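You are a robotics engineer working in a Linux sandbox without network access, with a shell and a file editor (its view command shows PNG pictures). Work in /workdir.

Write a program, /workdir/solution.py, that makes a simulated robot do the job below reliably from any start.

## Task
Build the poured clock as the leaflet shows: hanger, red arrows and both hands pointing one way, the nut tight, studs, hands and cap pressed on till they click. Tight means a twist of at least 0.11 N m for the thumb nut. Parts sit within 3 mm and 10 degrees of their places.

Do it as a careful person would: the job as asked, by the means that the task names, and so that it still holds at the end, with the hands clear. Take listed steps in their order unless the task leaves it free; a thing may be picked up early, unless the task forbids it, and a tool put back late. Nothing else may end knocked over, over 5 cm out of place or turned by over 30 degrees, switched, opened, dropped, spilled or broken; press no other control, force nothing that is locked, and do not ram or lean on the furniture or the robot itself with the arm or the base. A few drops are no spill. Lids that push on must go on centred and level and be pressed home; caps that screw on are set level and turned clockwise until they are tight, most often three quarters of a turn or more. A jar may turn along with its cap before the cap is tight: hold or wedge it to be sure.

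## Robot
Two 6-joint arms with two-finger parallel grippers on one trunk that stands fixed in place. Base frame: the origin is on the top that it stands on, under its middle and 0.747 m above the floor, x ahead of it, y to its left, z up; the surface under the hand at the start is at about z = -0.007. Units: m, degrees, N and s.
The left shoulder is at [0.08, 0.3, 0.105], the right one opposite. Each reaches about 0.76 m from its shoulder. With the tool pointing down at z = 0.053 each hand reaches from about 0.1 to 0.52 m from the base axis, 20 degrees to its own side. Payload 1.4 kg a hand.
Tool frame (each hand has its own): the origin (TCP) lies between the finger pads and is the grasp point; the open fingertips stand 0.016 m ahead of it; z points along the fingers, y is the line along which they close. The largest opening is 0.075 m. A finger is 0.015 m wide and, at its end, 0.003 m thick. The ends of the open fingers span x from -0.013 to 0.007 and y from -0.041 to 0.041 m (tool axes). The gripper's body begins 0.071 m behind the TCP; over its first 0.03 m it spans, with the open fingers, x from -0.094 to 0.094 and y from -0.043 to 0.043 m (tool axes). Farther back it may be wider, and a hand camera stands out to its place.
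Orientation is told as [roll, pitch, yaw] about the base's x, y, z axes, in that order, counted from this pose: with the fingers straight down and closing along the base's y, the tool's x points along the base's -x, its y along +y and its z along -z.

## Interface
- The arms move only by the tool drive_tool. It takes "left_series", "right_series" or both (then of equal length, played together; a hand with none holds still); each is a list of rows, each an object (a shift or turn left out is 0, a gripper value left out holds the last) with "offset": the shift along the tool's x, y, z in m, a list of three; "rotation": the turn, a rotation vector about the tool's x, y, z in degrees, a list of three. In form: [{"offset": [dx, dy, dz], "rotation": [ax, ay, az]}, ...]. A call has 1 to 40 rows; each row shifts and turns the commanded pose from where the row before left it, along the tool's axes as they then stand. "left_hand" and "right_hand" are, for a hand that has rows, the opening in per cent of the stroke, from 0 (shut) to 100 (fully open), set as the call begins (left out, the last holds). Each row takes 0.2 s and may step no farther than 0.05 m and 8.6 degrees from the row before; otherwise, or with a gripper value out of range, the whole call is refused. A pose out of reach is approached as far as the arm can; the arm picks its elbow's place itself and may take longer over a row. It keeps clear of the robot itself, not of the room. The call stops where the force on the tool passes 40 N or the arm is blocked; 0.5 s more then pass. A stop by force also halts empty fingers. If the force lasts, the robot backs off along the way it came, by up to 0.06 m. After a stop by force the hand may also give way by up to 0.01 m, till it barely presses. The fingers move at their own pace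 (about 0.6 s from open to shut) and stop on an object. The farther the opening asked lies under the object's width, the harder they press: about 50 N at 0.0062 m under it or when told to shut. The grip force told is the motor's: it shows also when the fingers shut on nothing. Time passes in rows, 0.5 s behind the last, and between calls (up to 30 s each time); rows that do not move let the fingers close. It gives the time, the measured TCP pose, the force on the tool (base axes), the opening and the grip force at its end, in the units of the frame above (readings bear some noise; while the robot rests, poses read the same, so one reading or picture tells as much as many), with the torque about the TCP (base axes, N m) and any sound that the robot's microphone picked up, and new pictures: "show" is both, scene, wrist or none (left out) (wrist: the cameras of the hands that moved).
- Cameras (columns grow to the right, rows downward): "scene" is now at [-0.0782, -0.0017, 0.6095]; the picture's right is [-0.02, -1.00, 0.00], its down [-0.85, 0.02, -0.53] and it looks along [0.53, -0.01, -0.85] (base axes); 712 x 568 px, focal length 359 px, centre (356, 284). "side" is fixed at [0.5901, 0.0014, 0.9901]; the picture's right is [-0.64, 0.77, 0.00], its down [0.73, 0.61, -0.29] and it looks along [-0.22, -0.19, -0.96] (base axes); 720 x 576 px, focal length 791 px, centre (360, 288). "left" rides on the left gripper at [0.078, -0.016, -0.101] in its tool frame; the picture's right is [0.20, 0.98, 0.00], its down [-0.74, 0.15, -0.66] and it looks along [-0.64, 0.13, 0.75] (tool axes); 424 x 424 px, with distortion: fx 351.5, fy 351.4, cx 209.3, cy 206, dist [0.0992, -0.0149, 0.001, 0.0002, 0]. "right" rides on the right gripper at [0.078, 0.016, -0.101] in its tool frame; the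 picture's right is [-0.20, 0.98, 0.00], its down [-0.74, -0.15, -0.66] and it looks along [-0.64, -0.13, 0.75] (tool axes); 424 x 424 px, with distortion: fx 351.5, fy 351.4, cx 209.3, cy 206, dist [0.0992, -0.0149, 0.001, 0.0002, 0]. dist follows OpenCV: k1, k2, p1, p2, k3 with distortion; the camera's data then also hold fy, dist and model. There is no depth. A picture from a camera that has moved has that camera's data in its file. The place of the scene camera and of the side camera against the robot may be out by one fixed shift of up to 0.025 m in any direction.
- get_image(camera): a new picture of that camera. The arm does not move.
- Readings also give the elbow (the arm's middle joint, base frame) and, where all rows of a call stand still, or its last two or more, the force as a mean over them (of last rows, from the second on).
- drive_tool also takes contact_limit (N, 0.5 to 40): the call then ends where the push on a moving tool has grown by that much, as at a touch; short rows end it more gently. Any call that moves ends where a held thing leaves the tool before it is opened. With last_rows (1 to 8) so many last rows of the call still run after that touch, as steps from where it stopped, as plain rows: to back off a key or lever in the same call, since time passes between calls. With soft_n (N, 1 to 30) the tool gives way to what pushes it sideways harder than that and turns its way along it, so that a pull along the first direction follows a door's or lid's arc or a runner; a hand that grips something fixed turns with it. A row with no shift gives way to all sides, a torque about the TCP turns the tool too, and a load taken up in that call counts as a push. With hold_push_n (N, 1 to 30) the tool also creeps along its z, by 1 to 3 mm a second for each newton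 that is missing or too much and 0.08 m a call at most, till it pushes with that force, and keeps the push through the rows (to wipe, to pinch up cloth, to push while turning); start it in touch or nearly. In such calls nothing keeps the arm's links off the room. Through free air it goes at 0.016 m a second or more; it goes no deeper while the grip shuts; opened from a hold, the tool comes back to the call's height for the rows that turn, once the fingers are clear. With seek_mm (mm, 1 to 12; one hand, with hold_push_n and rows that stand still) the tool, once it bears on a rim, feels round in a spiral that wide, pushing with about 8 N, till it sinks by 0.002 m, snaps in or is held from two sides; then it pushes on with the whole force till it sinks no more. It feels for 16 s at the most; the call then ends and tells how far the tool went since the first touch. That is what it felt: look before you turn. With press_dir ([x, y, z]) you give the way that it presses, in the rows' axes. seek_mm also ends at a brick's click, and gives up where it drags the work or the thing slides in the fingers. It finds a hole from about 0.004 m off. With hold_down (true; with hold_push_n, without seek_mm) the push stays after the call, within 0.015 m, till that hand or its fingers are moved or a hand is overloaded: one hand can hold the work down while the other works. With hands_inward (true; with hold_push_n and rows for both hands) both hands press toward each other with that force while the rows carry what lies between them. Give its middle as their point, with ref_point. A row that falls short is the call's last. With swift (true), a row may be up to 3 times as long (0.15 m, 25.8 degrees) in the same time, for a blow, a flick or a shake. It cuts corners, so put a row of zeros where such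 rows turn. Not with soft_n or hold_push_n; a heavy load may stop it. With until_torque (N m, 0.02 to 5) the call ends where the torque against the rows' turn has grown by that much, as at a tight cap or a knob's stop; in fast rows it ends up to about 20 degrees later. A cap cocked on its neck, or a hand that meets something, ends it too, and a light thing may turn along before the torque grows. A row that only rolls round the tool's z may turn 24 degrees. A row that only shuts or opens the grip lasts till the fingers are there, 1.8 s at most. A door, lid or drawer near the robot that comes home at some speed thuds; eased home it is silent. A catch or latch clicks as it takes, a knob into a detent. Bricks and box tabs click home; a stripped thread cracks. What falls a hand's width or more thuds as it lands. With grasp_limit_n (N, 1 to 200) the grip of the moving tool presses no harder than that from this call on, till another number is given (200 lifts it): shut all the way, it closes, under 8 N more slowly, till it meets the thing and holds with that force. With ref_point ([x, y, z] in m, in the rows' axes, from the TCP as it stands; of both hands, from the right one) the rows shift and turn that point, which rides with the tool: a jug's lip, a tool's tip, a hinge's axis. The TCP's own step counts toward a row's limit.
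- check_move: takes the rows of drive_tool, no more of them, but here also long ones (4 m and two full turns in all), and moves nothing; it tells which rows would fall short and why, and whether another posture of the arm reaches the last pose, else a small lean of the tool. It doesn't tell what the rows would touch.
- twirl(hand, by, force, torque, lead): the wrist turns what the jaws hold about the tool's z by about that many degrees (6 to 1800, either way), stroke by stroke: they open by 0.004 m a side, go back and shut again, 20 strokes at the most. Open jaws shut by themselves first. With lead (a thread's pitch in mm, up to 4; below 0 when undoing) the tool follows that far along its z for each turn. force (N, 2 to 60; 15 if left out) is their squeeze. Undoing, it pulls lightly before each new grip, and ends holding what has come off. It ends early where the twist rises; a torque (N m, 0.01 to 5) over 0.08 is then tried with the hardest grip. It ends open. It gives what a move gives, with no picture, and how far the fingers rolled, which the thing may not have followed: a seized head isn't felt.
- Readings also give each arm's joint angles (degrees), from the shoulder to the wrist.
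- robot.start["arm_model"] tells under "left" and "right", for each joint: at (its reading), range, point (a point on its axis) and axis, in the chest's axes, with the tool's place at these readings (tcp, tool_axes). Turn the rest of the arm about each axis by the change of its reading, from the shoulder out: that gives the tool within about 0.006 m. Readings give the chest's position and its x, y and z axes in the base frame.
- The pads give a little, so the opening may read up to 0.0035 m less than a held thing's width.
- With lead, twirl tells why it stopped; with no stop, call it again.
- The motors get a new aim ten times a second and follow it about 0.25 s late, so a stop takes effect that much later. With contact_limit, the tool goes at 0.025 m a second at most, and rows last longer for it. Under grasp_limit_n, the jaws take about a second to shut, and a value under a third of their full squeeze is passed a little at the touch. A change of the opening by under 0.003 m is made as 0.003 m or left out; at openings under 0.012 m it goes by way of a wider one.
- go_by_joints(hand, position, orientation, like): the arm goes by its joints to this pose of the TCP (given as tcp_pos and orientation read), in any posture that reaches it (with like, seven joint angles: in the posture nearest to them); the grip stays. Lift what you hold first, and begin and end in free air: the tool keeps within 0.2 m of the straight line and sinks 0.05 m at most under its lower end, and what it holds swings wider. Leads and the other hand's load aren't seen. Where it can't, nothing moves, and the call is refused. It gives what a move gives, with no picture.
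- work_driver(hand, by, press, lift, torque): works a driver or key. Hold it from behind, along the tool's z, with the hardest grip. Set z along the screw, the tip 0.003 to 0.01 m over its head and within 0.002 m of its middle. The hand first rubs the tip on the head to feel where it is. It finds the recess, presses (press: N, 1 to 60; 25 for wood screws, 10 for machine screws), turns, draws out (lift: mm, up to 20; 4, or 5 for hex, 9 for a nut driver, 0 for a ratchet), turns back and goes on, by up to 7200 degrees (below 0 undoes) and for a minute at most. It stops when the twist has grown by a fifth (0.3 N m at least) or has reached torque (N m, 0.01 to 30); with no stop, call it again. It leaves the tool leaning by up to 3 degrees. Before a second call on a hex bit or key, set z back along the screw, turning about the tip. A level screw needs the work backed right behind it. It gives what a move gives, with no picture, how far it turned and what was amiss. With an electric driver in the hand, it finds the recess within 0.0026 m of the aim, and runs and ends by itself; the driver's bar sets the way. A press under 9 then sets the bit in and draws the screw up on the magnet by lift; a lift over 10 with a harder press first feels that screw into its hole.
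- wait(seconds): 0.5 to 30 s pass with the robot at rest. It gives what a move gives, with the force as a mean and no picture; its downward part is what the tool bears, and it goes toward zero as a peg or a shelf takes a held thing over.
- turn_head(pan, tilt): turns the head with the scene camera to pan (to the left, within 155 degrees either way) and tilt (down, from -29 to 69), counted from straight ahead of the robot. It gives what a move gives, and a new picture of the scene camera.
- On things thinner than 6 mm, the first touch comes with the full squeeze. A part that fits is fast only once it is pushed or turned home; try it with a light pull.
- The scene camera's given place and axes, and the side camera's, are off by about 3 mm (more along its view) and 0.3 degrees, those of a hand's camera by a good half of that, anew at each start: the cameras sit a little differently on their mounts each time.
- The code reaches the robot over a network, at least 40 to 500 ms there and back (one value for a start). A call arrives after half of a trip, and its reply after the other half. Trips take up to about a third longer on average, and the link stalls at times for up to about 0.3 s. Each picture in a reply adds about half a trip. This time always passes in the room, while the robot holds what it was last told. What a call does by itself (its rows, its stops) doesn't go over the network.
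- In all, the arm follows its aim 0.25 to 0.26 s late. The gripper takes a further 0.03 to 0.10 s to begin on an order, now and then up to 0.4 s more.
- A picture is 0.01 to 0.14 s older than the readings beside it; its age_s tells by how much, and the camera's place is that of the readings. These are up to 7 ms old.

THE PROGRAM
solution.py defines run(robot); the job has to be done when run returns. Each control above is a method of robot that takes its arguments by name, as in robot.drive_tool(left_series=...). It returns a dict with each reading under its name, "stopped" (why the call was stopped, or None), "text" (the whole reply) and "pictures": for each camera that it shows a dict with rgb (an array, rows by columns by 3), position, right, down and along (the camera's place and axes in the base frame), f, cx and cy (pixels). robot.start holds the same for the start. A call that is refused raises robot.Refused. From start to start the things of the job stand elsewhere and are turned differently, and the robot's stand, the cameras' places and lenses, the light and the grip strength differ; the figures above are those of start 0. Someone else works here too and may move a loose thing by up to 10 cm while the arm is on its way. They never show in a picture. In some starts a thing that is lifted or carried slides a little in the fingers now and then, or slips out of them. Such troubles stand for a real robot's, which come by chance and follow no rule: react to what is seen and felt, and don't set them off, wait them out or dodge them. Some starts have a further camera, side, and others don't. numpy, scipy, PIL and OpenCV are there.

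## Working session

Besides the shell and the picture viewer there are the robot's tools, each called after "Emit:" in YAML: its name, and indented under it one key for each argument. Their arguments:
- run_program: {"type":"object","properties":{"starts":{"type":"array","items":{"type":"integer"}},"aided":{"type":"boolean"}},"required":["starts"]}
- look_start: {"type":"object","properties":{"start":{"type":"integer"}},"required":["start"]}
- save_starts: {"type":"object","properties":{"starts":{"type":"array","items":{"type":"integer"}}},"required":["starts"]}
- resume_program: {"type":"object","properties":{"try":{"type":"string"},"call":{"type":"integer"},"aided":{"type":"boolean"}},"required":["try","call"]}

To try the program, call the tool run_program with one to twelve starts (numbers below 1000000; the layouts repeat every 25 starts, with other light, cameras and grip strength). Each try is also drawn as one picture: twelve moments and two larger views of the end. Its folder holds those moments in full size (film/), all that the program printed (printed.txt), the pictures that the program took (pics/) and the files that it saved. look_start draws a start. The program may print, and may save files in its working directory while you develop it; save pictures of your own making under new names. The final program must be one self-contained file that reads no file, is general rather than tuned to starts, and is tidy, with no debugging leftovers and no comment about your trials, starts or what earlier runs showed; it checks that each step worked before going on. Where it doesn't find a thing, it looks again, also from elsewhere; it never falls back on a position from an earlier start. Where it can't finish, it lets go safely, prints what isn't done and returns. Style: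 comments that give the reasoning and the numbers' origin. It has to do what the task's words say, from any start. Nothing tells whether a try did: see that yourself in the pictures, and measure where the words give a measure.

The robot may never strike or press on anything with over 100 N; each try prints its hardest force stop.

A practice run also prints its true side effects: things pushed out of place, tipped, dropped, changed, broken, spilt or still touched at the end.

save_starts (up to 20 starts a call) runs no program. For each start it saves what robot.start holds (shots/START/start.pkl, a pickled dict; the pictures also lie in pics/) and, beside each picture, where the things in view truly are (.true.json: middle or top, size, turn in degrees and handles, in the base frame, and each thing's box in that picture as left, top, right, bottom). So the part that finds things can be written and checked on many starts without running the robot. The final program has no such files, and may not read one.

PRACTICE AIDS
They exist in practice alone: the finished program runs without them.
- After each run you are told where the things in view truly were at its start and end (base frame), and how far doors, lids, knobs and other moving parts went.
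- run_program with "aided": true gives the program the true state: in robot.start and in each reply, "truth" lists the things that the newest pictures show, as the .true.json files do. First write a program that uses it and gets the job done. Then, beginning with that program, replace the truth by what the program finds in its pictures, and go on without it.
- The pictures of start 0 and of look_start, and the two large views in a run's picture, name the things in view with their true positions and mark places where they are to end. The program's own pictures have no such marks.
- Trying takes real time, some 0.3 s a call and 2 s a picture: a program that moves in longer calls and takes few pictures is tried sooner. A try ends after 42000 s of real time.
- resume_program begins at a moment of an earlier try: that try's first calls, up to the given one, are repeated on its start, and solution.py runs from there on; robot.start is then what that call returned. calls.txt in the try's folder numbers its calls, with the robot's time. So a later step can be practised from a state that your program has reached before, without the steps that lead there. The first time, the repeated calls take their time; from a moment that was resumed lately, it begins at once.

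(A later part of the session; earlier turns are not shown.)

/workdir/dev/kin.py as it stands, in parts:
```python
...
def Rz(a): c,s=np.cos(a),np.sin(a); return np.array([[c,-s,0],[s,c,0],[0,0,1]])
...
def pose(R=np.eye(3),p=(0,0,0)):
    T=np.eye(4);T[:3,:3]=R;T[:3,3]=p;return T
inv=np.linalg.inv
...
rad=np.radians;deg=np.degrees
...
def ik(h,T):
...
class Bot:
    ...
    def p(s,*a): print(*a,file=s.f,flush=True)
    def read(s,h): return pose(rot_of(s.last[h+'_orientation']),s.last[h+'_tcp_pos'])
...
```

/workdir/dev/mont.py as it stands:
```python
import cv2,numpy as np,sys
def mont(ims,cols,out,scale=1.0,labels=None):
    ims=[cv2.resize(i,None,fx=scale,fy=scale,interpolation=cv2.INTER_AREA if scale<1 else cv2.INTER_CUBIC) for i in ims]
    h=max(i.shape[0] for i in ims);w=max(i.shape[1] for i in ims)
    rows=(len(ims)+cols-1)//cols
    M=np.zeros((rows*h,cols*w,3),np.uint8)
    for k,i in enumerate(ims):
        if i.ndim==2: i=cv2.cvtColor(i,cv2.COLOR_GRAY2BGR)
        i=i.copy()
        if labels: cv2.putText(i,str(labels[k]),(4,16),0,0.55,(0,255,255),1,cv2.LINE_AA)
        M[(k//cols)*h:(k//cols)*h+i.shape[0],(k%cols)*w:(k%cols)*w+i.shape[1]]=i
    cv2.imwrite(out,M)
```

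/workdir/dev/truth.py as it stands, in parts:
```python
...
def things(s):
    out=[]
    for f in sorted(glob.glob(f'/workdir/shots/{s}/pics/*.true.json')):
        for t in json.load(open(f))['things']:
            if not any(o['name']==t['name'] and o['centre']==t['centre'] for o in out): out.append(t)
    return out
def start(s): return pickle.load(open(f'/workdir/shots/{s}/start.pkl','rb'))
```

Emit:
run_program:
  starts: [7]
  aided: true

```text
start 7: the program ran to its end; ended at 301 s after 185 calls; force stops 0; side effects: none; picture: runs/004_start7/film.png
truly, at the start (base frame, m): clock holder middle [0.336, 0.043, 0.012], turned 177.0 degrees; clock movement middle [0.144, 0.11, 0.024], turned -157.0 degrees; steel hanger middle [0.378, -0.145, 0.014], turned -87.0 degrees; rubber washer middle [0.24, -0.152, 0.015], turned -177.0 degrees; poured dial middle [0.278, 0.254, 0.033], turned -174.0 degrees; steel washer middle [0.242, -0.202, 0.015], turned -177.0 degrees; thumb nut middle [0.245, -0.252, 0.018], turned -177.0 degrees; hour stud middle [0.177, -0.104, 0.003], turned -33.0 degrees; hour stud middle [0.191, -0.219, 0.003], turned 3.0 degrees; hour stud middle [0.474, -0.099, 0.003], turned -26.0 degrees; hour stud middle [0.248, -0.332, 0.003], turned -30.0 degrees; hour hand middle [0.399, -0.209, 0.017], turned 93.0 degrees; minute hand middle [0.388, -0.259, 0.017], turned 93.0 degrees; red cap middle [0.144, -0.146, 0.002], turned -157.0 degrees; parts board middle [0.328, -0.208, 0.008], turned -87.0 degrees; leaflet middle [0.612, 0.135, 0.128], turned -92.0 degrees
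truly, at the end (base frame, m): clock holder middle [0.407, 0.103, 0.012], turned 175.0 degrees; clock movement middle [0.144, 0.11, 0.024], turned -157.0 degrees; steel hanger middle [0.378, -0.145, 0.014], turned -87.0 degrees; rubber washer middle [0.24, -0.152, 0.015], turned -177.0 degrees; poured dial middle [0.278, 0.254, 0.033], turned -174.0 degrees; steel washer middle [0.242, -0.202, 0.015], turned -177.0 degrees; thumb nut middle [0.245, -0.252, 0.018], turned -177.0 degrees; hour stud middle [0.177, -0.104, 0.003], turned -33.0 degrees; hour stud middle [0.191, -0.219, 0.003], turned 3.0 degrees; hour stud middle [0.474, -0.099, 0.003], turned -26.0 degrees; hour stud middle [0.248, -0.332, 0.003], turned -30.0 degrees; hour hand middle [0.399, -0.209, 0.017], turned 93.0 degrees; minute hand middle [0.388, -0.259, 0.017], turned 93.0 degrees; red cap middle [0.144, -0.146, 0.002], turned -157.0 degrees; parts board middle [0.328, -0.208, 0.008], turned -87.0 degrees; leaflet middle [0.612, 0.135, 0.128], turned -92.0 degrees
```

```bash
cd /workdir; cat > dev/runs.py <<'EOF'
import pickle,glob,cv2,numpy as np
from mont import mont
def load(n):
    d=sorted(glob.glob(f'/workdir/runs/{n:03d}_*'))[0]
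    return pickle.load(open(d+'/log.pkl','rb'))
def pics(n): return [e for e in load(n) if e['pic'] is not None]
def bgr(e): return np.ascontiguousarray(e['pic']['rgb'][...,::-1])
EOF
cd dev; python3 -c "
from runs import *
P=pics(4)
print(len(P)); print(P[30]['pic']['truth'][0])
last=None
for i,e in enumerate(P):
    for t in e['pic']['truth']:
        if t['name']=='clock holder' and t['centre']!=last: last=t['centre'];print(i,e['r']['time'],last,e['r']['right_tcp_pos'])
mont([bgr(e) for e in P[:45]],9,'../v/a.png',0.5,range(45))
mont([bgr(e) for e in P[45:]],9,'../v/b.png',0.5,range(45,90))
"; cut -c1-200 ../runs/004*/log.txt | head -30
```

```text
90
{'name': 'clock holder', 'centre': [0.407, 0.103, 0.012], 'size': [0.17, 0.175, 0.033], 'yaw': 175.0, 'tilt': 0, 'foot_top_z': [-0.004, 0.029]}
0 7.0 [0.336, 0.043, 0.012] [0.3508, -0.2686, 0.156]
20 76.7 [0.407, 0.103, 0.012] [0.2997, 0.0564, 0.105]
parts board cmd [ 349.5 -269.2  157.5] at [ 350.8 -268.6  156. ] [0.5, 1.8, 110.1] F [1.2, -0.7, -0.5] open 0.075 0.0  
parts board cmd [ 319.2 -235.    78.3] at [ 318.6 -234.8   77.8] [0.1, -15.1, 105.9] F [0.9, 0.6, 0.4] open 0.075 0.1  
parts board cmd [ 309.4 -259.2  132.1] at [ 309.9 -259.4  128.3] [0.5, -5.2, 100.4] F [0.7, -0.3, -1.4] open 0.075 0.0  
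parts board cmd [ 326.9 -268.7   93.3] at [ 327.9 -269.5   93.8] [-2.2, -13.4, 91.9] F [1.0, 0.5, 1.2] open 0.075 0.1  
parts board cmd [ 316.3 -256.8  103.5] at [ 316.9 -257.   102.5] [-0.5, -1.6, 98.2] F [-3.2, -0.6, -1.4] open 0.075 0.1  
parts board cmd [ 330.  -218.9   81.7] at [ 328.4 -220.9   81.4] [2.5, -5.8, 64.7] F [-1.7, -0.1, -0.9] open 0.075 0.1  
parts board cmd [ 282.6 -234.   133.3] at [ 282.9 -234.1  131.1] [-1.9, 7.0, 73.4] F [0.6, 0.2, 0.0] open 0.075 0.0  
parts board cmd [ 283.1 -259.   103.7] at [ 282.7 -259.4  104.6] [-1.2, -20.5, 51.0] F [0.8, -0.5, 1.2] open 0.075 0.1  
parts board cmd [ 286.8 -250.1  111.6] at [ 285.6 -250.5  111.9] [1.2, -6.0, 50.2] F [-1.2, -0.9, -0.6] open 0.075 0.1  
parts board cmd [ 264.4 -271.   148.1] at [ 264.1 -271.4  146.7] [6.1, -13.1, 39.3] F [-0.9, 1.1, -2.3] open 0.075 0.0  
parts board cmd [ 242.9 -224.4  113.1] at [ 242.5 -224.5  114.1] [-7.1, -23.1, 34.0] F [0.3, -0.6, 0.7] open 0.075 0.1  
parts board cmd [ 280.2 -199.5   90.3] at [ 279.4 -200.    90.7] [1.6, -5.8, 21.6] F [-1.4, 0.0, -0.9] open 0.075 0.1  
parts board cmd [ 292.4 -189.6   84.3] at [ 291.2 -188.7   84.7] [4.0, -10.4, -0.9] F [1.0, 1.4, 0.8] open 0.075 0.2  
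parts board cmd [ 266.7 -183.3  149. ] at [ 264.6 -185.   150.1] [-0.7, 1.8, -4.0] F [-0.9, -1.0, -1.1] open 0.075 0.1  
parts board cmd [ 264.1 -194.5  148.7] at [ 264.  -194.7  149.3] [1.7, -9.9, -10.1] F [-0.4, -0.5, -0.6] open 0.075 0.1  
parts board cmd [ 340.  -194.1   93. ] at [ 337.2 -195.    94.3] [-1.2, 2.7, -42.0] F [-1.7, -0.3, -0.6] open 0.075 0.2  
parts board cmd [ 328.1 -174.5  138.7] at [ 327.2 -174.7  136.3] [-0.2, -1.4, -52.9] F [-0.1, -0.2, -0.5] open 0.075 0.0  
parts board cmd [ 352.9 -201.4   85. ] at [ 352.2 -201.3   87. ] [1.0, 10.8, -72.2] F [2.3, 1.2, 0.5] open 0.075 0.1  
parts board cmd [ 294.5 -160.1   94.9] at [ 294.4 -160.9   95.2] [3.2, -7.5, -53.5] F [1.3, 0.7, 0.8] open 0.075 0.0  
parts board cmd [ 308.4 -162.2  114.6] at [ 306.5 -163.   115.4] [1.6, -6.9, -70.1] F [-1.1, 0.5, -0.9] open 0.075 0.1  
clock holder cmd [300.5  59.  104.6] at [299.7  56.4 105. ] [10.9, 26.2, 174.0] F [0.1, -1.2, 0.0] open 0.075 0.1  
clock holder cmd [307.4  40.8  87.3] at [305.3  40.4  85.6] [4.1, 28.6, 167.2] F [0.4, 1.0, -0.4] open 0.075 0.0  
clock holder cmd [358.5  17.6  84.9] at [357.6  17.   85.5] [-1.3, -5.5, 140.3] F [-1.7, -1.2, -0.1] open 0.075 0.0  
clock holder cmd [349.9 -11.  116.9] at [349.2 -10.2 114.1] [0.2, -0.7, 128.8] F [-0.8, 0.4, -1.4] open 0.075 0.1  
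clock holder cmd [328.8  10.2  92.9] at [329.3   8.6  95.7] [0.5, -2.5, 119.8] F [0.4, -1.0, 0.0] open 0.075 0.1  
clock holder cmd [309.1  35.2  78.6] at [308.1  34.7  79.9] [-4.5, 24.4, 128.0] F [-0.5, -2.5, -0.5] open 0.075 0.1  
clock holder cmd [338.7 -20.4 111.6] at [336.9 -20.3 110.7] [-3.1, -10.2, 104.5] F [0.1, 0.0, -0.6] open 0.075 0.1  
clock holder cmd [309.9 -22.3  85.2] at [309.9 -23.9  84.3] [-5.5, -18.0, 97.0] F [0.8, 0.2, 1.7] open 0.075 0.1  
clock holder cmd [331.3  -9.9  81.9] at [330.6 -10.5  82.4] [5.5, -16.4, 83.4] F [-0.8, -0.9, -0.9] open 0.075 0.1  
clock holder cmd [313.   13.5  77.4] at [313.1  12.2  76.3] [6.0, -19.2, 76.0] F [2.4, 2.7, 0.6] open 0.075 0.0  
```

View /workdir/v/a.png

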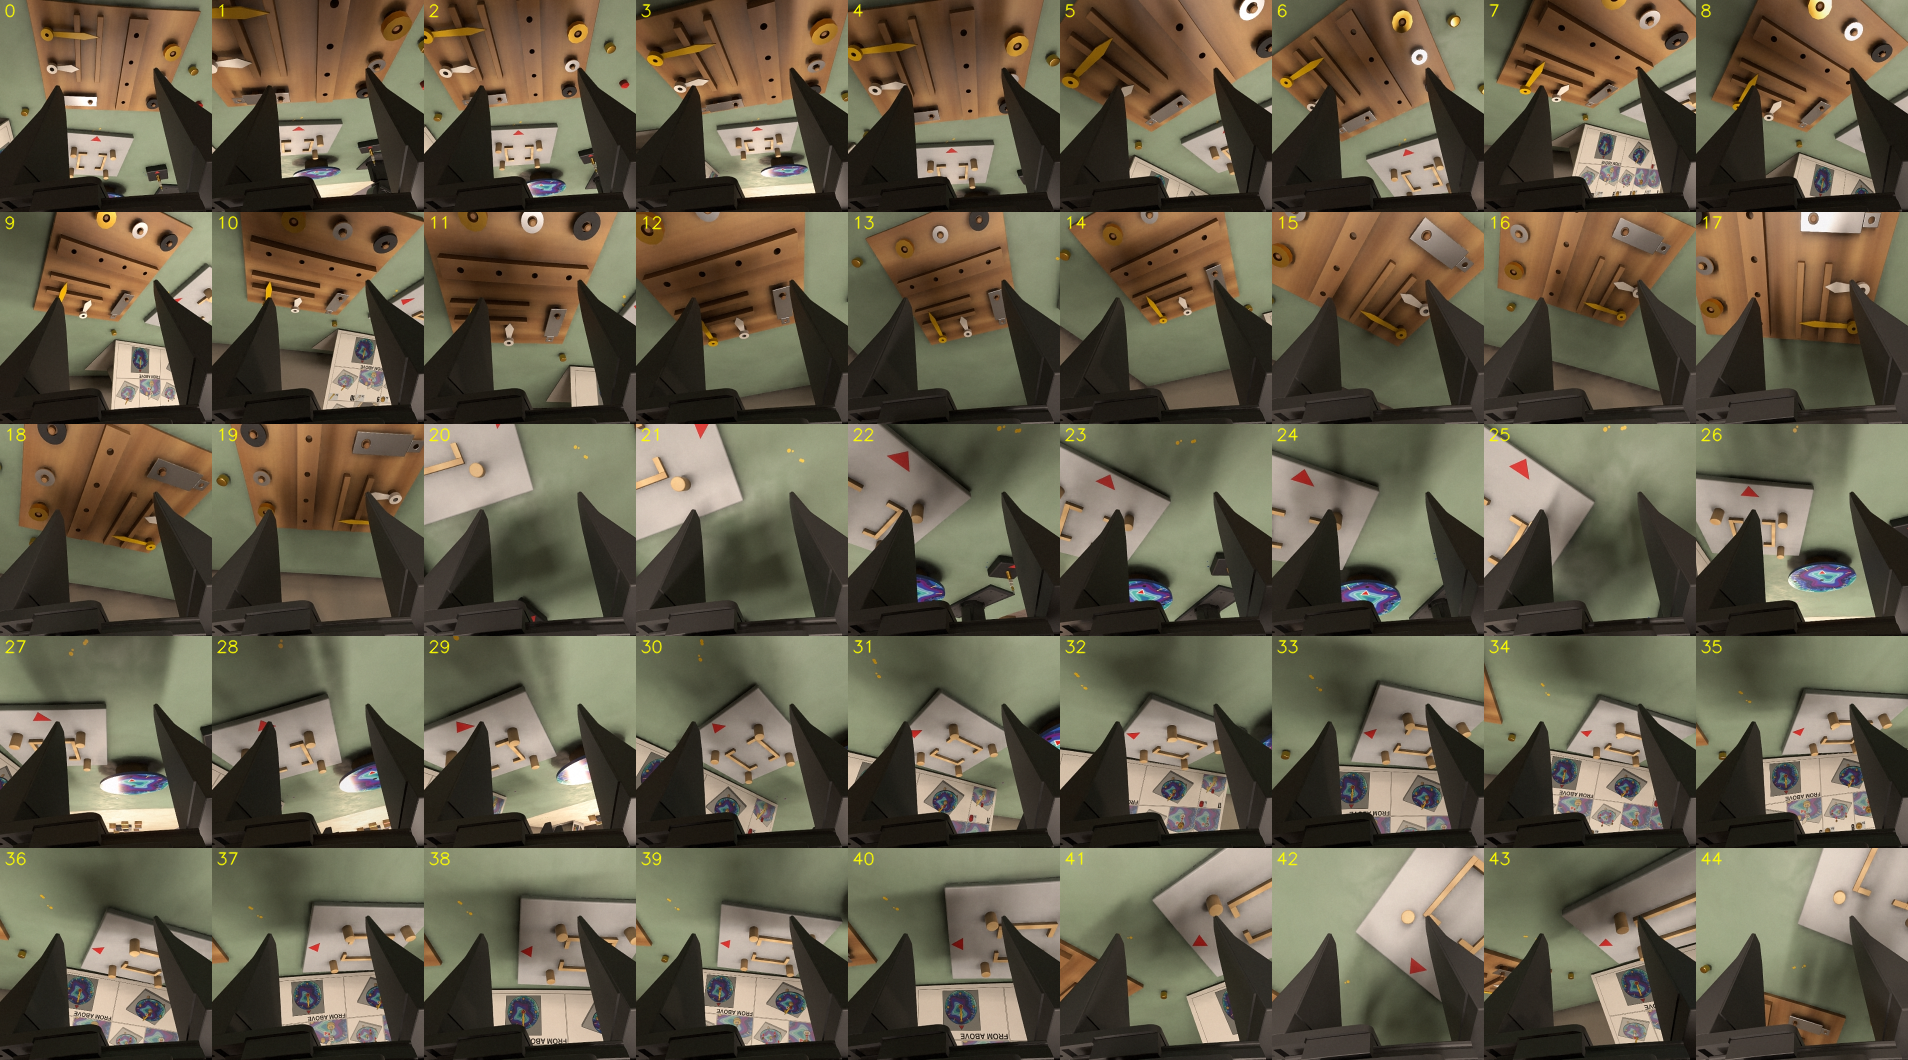

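View /workdir/v/b.png

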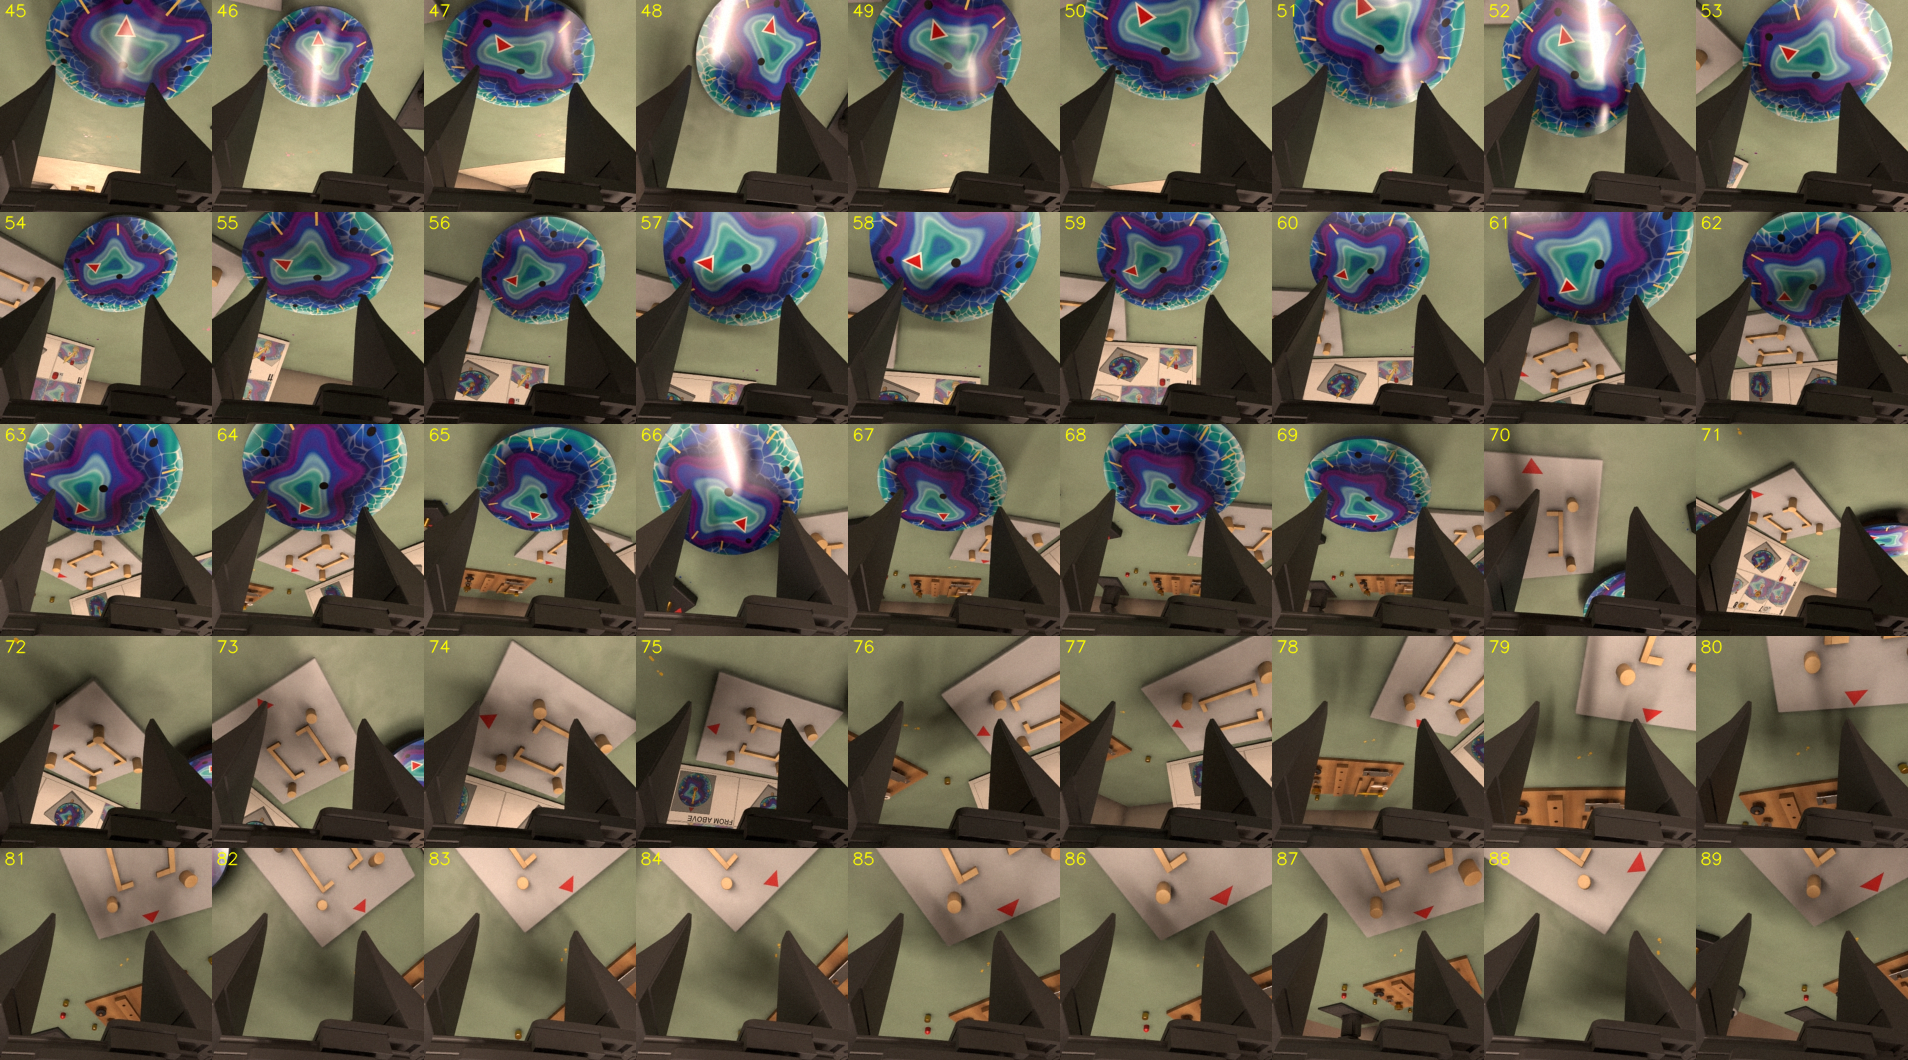

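```bash
cd /workdir/dev; cat > cam.py <<'EOF'
from kin import *
import cv2
def campose(p):
    R=np.array([p['right'],p['down'],p['along']]).T;u,_,v=np.linalg.svd(R);return pose(u@v,p['position'])
def Kd(p): return np.array([[p['f'],0,p['cx']],[0,p.get('fy',p['f']),p['cy']],[0,0,1]]),np.array(p.get('dist',np.zeros(5)),float)
def proj_cam(p,X):
    K,d=Kd(p);x=X[...,0]/X[...,2];y=X[...,1]/X[...,2];r=np.minimum(x*x+y*y,2);k=1+d[0]*r+d[1]*r*r
    return np.stack([K[0,0]*(x*k+2*d[2]*x*y+d[3]*(r+2*x*x))+K[0,2],K[1,1]*(y*k+d[2]*(r+2*y*y)+2*d[3]*x*y)+K[1,2]],-1)
def proj(p,C,X): return proj_cam(p,(np.asarray(X)-C[:3,3])@C[:3,:3])
def rays(p,uv):
    K,d=Kd(p);x=cv2.undistortPoints(np.array(uv,float).reshape(-1,1,2),K,d)[:,0];return np.c_[x,np.ones(len(x))]
def onplane(p,C,uv,z):
    d=rays(p,uv)@C[:3,:3].T;return C[:3,3]+d*((z-C[2,3])/d[:,2])[:,None]
def exp6(v): return pose(Rot.from_rotvec(v[3:]).as_matrix(),v[:3])
def log6(T): return np.r_[T[:3,3],Rot.from_matrix(T[:3,:3]).as_rotvec()]
def rectify(p,C,O,half,res,z=0):
    g=np.arange(-half,half+res/2,res);X,Y=np.meshgrid(g,-g);P=np.stack([X,Y,np.full_like(X,z)],-1)@O[:3,:3].T+O[:3,3]
    uv=proj(p,C,P).astype(np.float32);return cv2.remap(p['rgb'],uv[...,0],uv[...,1],cv2.INTER_CUBIC)
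MOUNT={'left':exp6(np.r_[0.07633,-0.0152,-0.10005,rad([-34.35,-27.92,74.72])]),'right':exp6(np.r_[0.0766,0.01667,-0.10083,rad([-29.49,-36.21,96.85])])}
def readq(e):
    h=e['h'];return ik(h,campose(e['pic'])@inv(MOUNT[h]))
EOF
cat > dialba.py <<'EOF'
from cam import *;from runs import *
from scipy.optimize import least_squares
from scipy.sparse import lil_matrix
P=pics(4)[45:70];O=pose(Rz(rad(-174)),[.278,.254,.036])
C=[campose(e['pic']) for e in P]
sift=cv2.SIFT_create(contrastThreshold=0.02);res=0.0004;half=0.11
for it in range(3):
    F=[]
    for e,c in zip(P,C):
        im=rectify(e['pic'],c,O,half,res);m=cv2.blur((im[...,2].astype(int)>im[...,0].astype(int)+10).astype(np.float32),(15,15))>0.7
        k,d=sift.detectAndCompute(cv2.cvtColor(im,cv2.COLOR_RGB2GRAY),m.astype(np.uint8));k=np.array([x.pt for x in k])
        X=np.c_[k[:,0]*res-half,half-k[:,1]*res,0*k[:,0]]@O[:3,:3].T+O[:3,3];F.append((X,proj(e['pic'],c,X),d))
    M=[]
    for i in range(len(P)):
        for j in range(i):
            m=cv2.BFMatcher().knnMatch(F[i][2],F[j][2],2);m=np.array([(a.queryIdx,a.trainIdx) for a,b in m if a.distance<0.8*b.distance])
            if len(m)<12: continue
            H,inl=cv2.findHomography(F[i][0][m[:,0],:2],F[j][0][m[:,1],:2],cv2.RANSAC,0.0006);m=m[inl.ravel()>0]
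            if len(m)>=12: M.append((i,j,rays(P[i]['pic'],F[i][1][m[:,0]]),rays(P[j]['pic'],F[j][1][m[:,1]])))
    I=np.concatenate([[i]*len(a) for i,j,a,b in M]);J=np.concatenate([[j]*len(a) for i,j,a,b in M]);A=np.vstack([m[2] for m in M]);B=np.vstack([m[3] for m in M])
    C0=[campose(e['pic']) for e in P]
    def f(x):
        Cs=np.array([c@exp6(v) for c,v in zip(C0,x.reshape(-1,6))])
        d=np.einsum('nij,nj->ni',Cs[I,:3,:3],A);X=Cs[I,:3,3]+d*((O[2,3]-Cs[I,2,3])/d[:,2])[:,None]
        Y=np.einsum('nji,nj->ni',Cs[J,:3,:3],X-Cs[J,:3,3])
        return np.r_[((Y/Y[:,2:]-B)[:,:2]*351/0.5).ravel(),(x.reshape(-1,6)/[.01,.01,.01,.1,.1,.1]).ravel()]
    s=least_squares(f,np.concatenate([log6(inv(a)@b) for a,b in zip(C0,C)]),loss='soft_l1',max_nfev=12,x_scale='jac')
    C=[c@exp6(v) for c,v in zip(C0,s.x.reshape(-1,6))];print(len(I),np.std(s.fun[:2*len(I)])*.5)
pickle.dump(C,open('dialC.pkl','wb'))
im=np.array([rectify(e['pic'],c,O,0.09,0.0002) for e,c in zip(P,C)]).astype(np.float32);im[im.sum(-1)==0]=np.nan
cv2.imwrite('../v/dial.png',np.nan_to_num(np.nanmedian(im,0))[...,::-1])
np.set_printoptions(suppress=True,linewidth=200,precision=2)
for e,c,c0 in zip(P,C,C0):
    a=c0@inv(MOUNT['left']);b=c@inv(MOUNT['left']);print(deg(readq(e)).round(0),(b[:3,3]-a[:3,3])*1e3,Rot.from_matrix(b[:3,:3]@a[:3,:3].T).as_rotvec(degrees=True))
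EOF
time python3 dialba.py 2>&1 | tail -30
```

```text
[ WARN:0@19.776] global loadsave.cpp:1063 imwrite_ Unsupported depth image for selected encoder is fallbacked to CV_8U.
27730 3.4097520690047793
27730 3.4097520690045355
27730 3.4097520690041083
[-16. -10. 121.  67. -15. -99.] [-0. -0.  0.] [0. 0. 0.]
[-10.  -7. 105.  83.   2. -94.] [0. 0. 0.] [ 0.  0. -0.]
[-22.  -8. 119.  72. -15. -83.] [0. 0. 0.] [ 0. -0.  0.]
[ 16.   2. 109.  78.  19. -83.] [-0. -0.  0.] [-0.  0.  0.]
[-10.  -8. 118.  72.  -5. -81.] [ 0. -0.  0.] [0. 0. 0.]
[ -9. -11. 120.  67.  -7. -65.] [-0. -0. -0.] [-0.  0. -0.]
[  2.  -4. 117.  68.   2. -62.] [-0. -0. -0.] [-0.  0. -0.]
[ 16.  -5. 122.  71.  22. -54.] [-0. -0. -0.] [-0.  0. -0.]
[-11.  -2. 114.  68.   0. -48.] [-0.  0.  0.] [ 0.  0. -0.]
[-26. -12. 111.  77.  -7. -44.] [0. 0. 0.] [ 0.  0. -0.]
[-21. -18. 126.  62. -12. -44.] [-0.  0.  0.] [ 0.  0. -0.]
[-18. -10. 114.  74.  -0. -21.] [0. 0. 0.] [ 0. -0. -0.]
[-11.   3. 110.  70.   0. -14.] [ 0. -0.  0.] [-0. -0. -0.]
[-11.   3. 110.  69.   0.  -9.] [0. 0. 0.] [ 0. -0. -0.]
[-15. -19. 120.  68.  -1.  -6.] [-0.  0.  0.] [ 0.  0. -0.]
[-13.  -8. 108.  79.  -0.   0.] [0. 0. 0.] [ 0. -0. -0.]
[-20.  -1. 116.  64.   0.  23.] [0. 0. 0.] [ 0. -0. -0.]
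[-10. -16. 125.  64.   9.  24.] [ 0. -0.  0.] [ 0.  0. -0.]
[-14. -11. 122.  64.   5.  38.] [ 0. -0. -0.] [ 0. -0. -0.]
[-16. -17. 126.  61.   6.  45.] [ 0.  0. -0.] [ 0. -0.  0.]
[ -3. -21. 126.  70.  15.  76.] [-0. -0. -0.] [ 0.  0. -0.]
[-35.  -3. 120.  71. -15.  80.] [ 0. -0. -0.] [-0. -0. -0.]
[  2. -12. 118.  74.  15.  94.] [-0. -0. -0.] [-0.  0.  0.]
[ -2. -10. 117.  78.  16. 100.] [ 0. -0. -0.] [-0. -0.  0.]
[  4.  -9. 116.  76.  16. 106.] [-0. -0. -0.] [-0.  0.  0.]
real	0m20.294s
user	0m22.520s
sys	0m3.120s
```

View /workdir/v/dial.png

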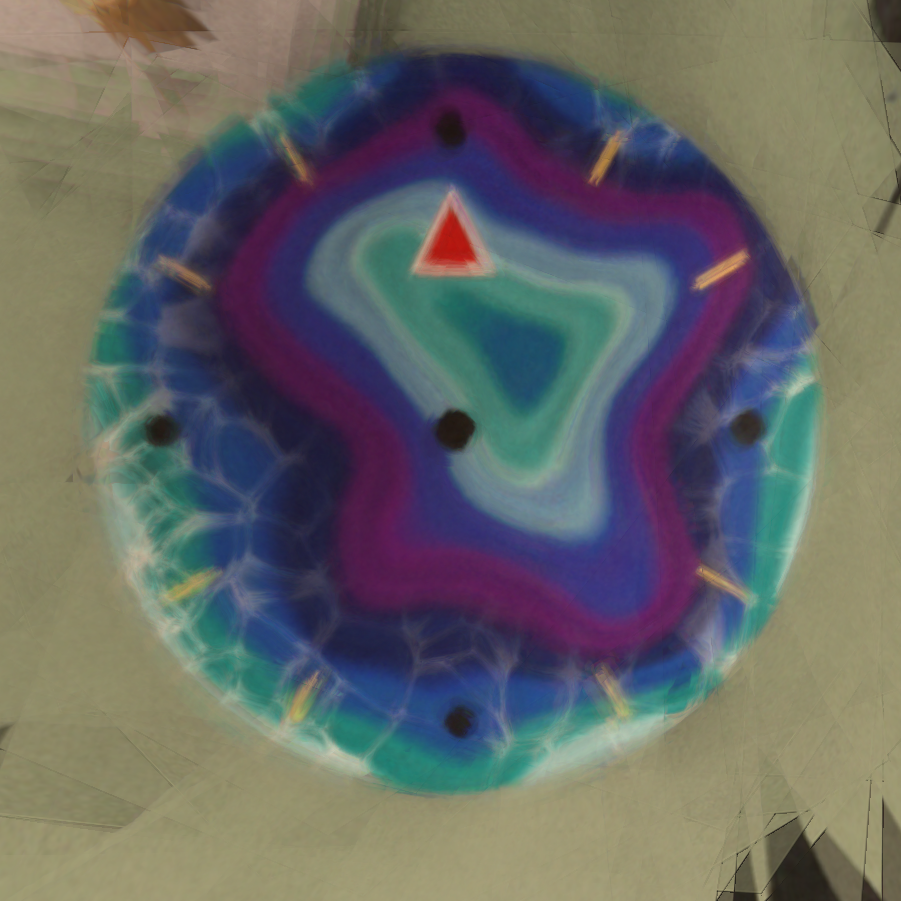

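```bash
cd /workdir/dev; cat >> cam.py <<'EOF'
def gn(f,x,it=6,nrob=None,eps=1e-6,c=1.5,cov=False):
    x=np.array(x,float)
    for _ in range(it):
        r=f(x);J=np.empty((len(r),len(x)),np.float64)
        for k in range(len(x)):
            y=x.copy();y[k]+=eps;J[:,k]=(f(y)-r)/eps
        w=np.ones(len(r))
        if nrob: w[:nrob]=1/np.sqrt(1+(r[:nrob]/c)**2)
        H=J.T@(J*w[:,None]);x-=np.linalg.solve(H,J.T@(w*r))
    return (x,f(x),np.linalg.inv(H)) if cov else (x,f(x))
np.set_printoptions(suppress=True,linewidth=200,precision=2)
EOF
python3 - <<'EOF'
s=open('dialba.py').read()
s=s.replace("s=least_squares(f,np.concatenate([log6(inv(a)@b) for a,b in zip(C0,C)]),loss='soft_l1',max_nfev=12,x_scale='jac')","x,r=gn(f,np.concatenate([log6(inv(a)@b) for a,b in zip(C0,C)]),4,2*len(I))").replace("s.x.","x.").replace("s.fun","r").replace("range(3):","range(2):")
open('dialba.py','w').write(s)
EOF
time python3 dialba.py 2>&1 | tail -27
```

```text
27730 0.32922671451846447
27483 0.33199353598339143
[-16. -10. 121.  67. -15. -99.] [-0.54  2.98  0.42] [ 1.43 -0.13  0.26]
[-10.  -7. 105.  83.   2. -94.] [-0.65  2.67 -1.5 ] [ 1.62 -0.13 -0.03]
[-22.  -8. 119.  72. -15. -83.] [0.95 3.31 0.67] [ 1.47 -0.43  0.2 ]
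[ 16.   2. 109.  78.  19. -83.] [-1.48  0.69 -1.37] [ 1.07  0.34 -0.29]
[-10.  -8. 118.  72.  -5. -81.] [-0.3   3.25  0.09] [ 1.34 -0.09  0.22]
[ -9. -11. 120.  67.  -7. -65.] [-1.13  1.55  0.1 ] [1.39 0.1  0.11]
[  2.  -4. 117.  68.   2. -62.] [-1.19  1.72  0.29] [ 1.38  0.23 -0.03]
[ 16.  -5. 122.  71.  22. -54.] [-0.74  1.03 -1.6 ] [ 1.22  0.37 -0.26]
[-11.  -2. 114.  68.   0. -48.] [-0.17  3.9   0.26] [ 1.68 -0.01  0.32]
[-26. -12. 111.  77.  -7. -44.] [ 0.85  4.25 -1.  ] [ 1.73 -0.31  0.47]
[-21. -18. 126.  62. -12. -44.] [-0.24  2.81 -0.03] [ 1.62 -0.15  0.29]
[-18. -10. 114.  74.  -0. -21.] [ 0.67  3.29 -0.28] [ 1.89 -0.23  0.14]
[-11.   3. 110.  70.   0. -14.] [0.13 2.32 1.  ] [ 1.77 -0.03 -0.02]
[-11.   3. 110.  69.   0.  -9.] [0.12 2.84 1.34] [1.75 0.02 0.12]
[-15. -19. 120.  68.  -1.  -6.] [-0.09  3.53 -0.07] [1.64 0.09 0.56]
[-13.  -8. 108.  79.  -0.   0.] [0.32 2.2  0.48] [ 1.82 -0.14  0.09]
[-20.  -1. 116.  64.   0.  23.] [1.   4.36 2.03] [ 1.91 -0.25  0.36]
[-10. -16. 125.  64.   9.  24.] [-0.13  3.2   0.38] [1.79 0.14 0.23]
[-14. -11. 122.  64.   5.  38.] [0.29 3.69 1.35] [1.73 0.05 0.45]
[-16. -17. 126.  61.   6.  45.] [0.09 4.45 1.06] [ 1.81 -0.01  0.51]
[ -3. -21. 126.  70.  15.  76.] [0.04 2.68 0.33] [1.64 0.35 0.09]
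[-35.  -3. 120.  71. -15.  80.] [3.06 2.15 3.03] [ 1.58 -0.95  0.08]
[  2. -12. 118.  74.  15.  94.] [-0.53  1.86  0.66] [ 1.59  0.37 -0.  ]
[ -2. -10. 117.  78.  16. 100.] [1.19 2.58 0.35] [1.69 0.07 0.08]
[  4.  -9. 116.  76.  16. 106.] [-0.85  1.54  0.26] [ 1.47  0.43 -0.11]
real	0m16.505s
user	0m17.951s
sys	0m2.020s
```

View /workdir/v/dial.png

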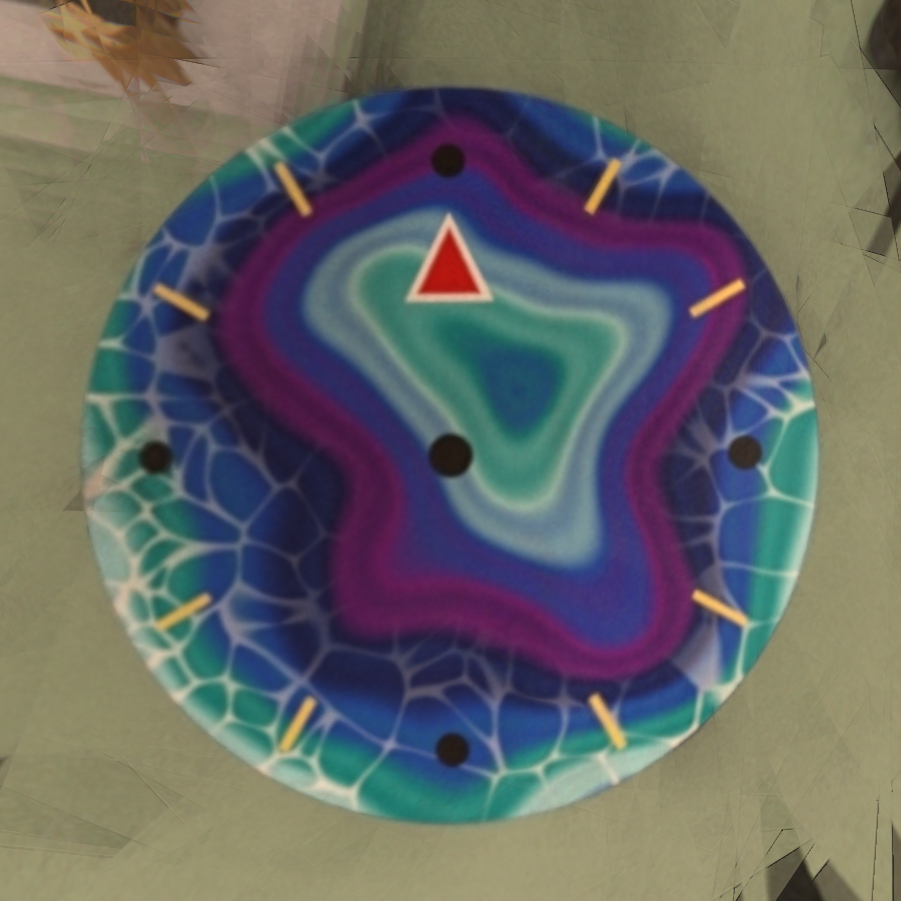

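```bash
cd /workdir/dev; cat > avg_side.py <<'EOF'
from cam import *;from truth import *;from mont import mont
def avg(name,half,res,dz):
    ref=None;acc=[]
    for s in [0,7]+list(range(1,40)):
        p=start(s)['pictures']['side'];t=[t for t in things(s) if t['name']==name]
        if not t or p['along'][2]>-0.85: continue
        t=t[0];O=pose(Rz(rad(t['yaw'])),t['centre'][:2]+[t['foot_top_z'][0]])
        im=rectify(p,campose(p),O,half+0.04,res,dz)
        acc.append(im[...,::-1])
    return acc
a=avg('clock holder',0.09,0.0004,0.01)[:1]+avg('parts board',0.09,0.0004,0.008)[:1]
print([ (s,start(s)['pictures']['side']['position'],round(start(s)['pictures']['side']['f']),round(start(s)['pictures']['scene']['f']),start(s)['pictures']['scene']['position']) for s in range(10)])
from runs import *
P=pics(4)
mont([bgr(P[i]) for i in (73,0)],2,'../v/a.png',2.3)
EOF
python3 avg_side.py
```

```text
[(0, array([0.59, 0.  , 0.99]), 791, 359, array([-0.08, -0.  ,  0.61])), (1, array([-0.1 ,  0.01,  1.04]), 725, 341, array([-0.08,  0.02,  0.62])), (2, array([0.48, 1.28, 0.38]), 791, 331, array([-0.09,  0.01,  0.6 ])), (3, array([-0.28,  0.32,  0.51]), 791, 323, array([-0.08, -0.02,  0.61])), (4, array([ 0.21, -0.46,  1.12]), 759, 335, array([-0.07, -0.02,  0.62])), (5, array([0.33, 0.9 , 0.37]), 791, 265, array([-0.07,  0.01,  0.61])), (6, array([-0.28,  0.55,  0.44]), 593, 323, array([-0.08, -0.02,  0.61])), (7, array([-0.07,  0.03,  0.95]), 783, 364, array([-0.07,  0.01,  0.61])), (8, array([0.21, 0.9 , 0.5 ]), 791, 271, array([-0.08,  0.01,  0.61])), (9, array([-0.31, -0.2 ,  0.52]), 791, 324, array([-0.08,  0.  ,  0.61]))]
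```

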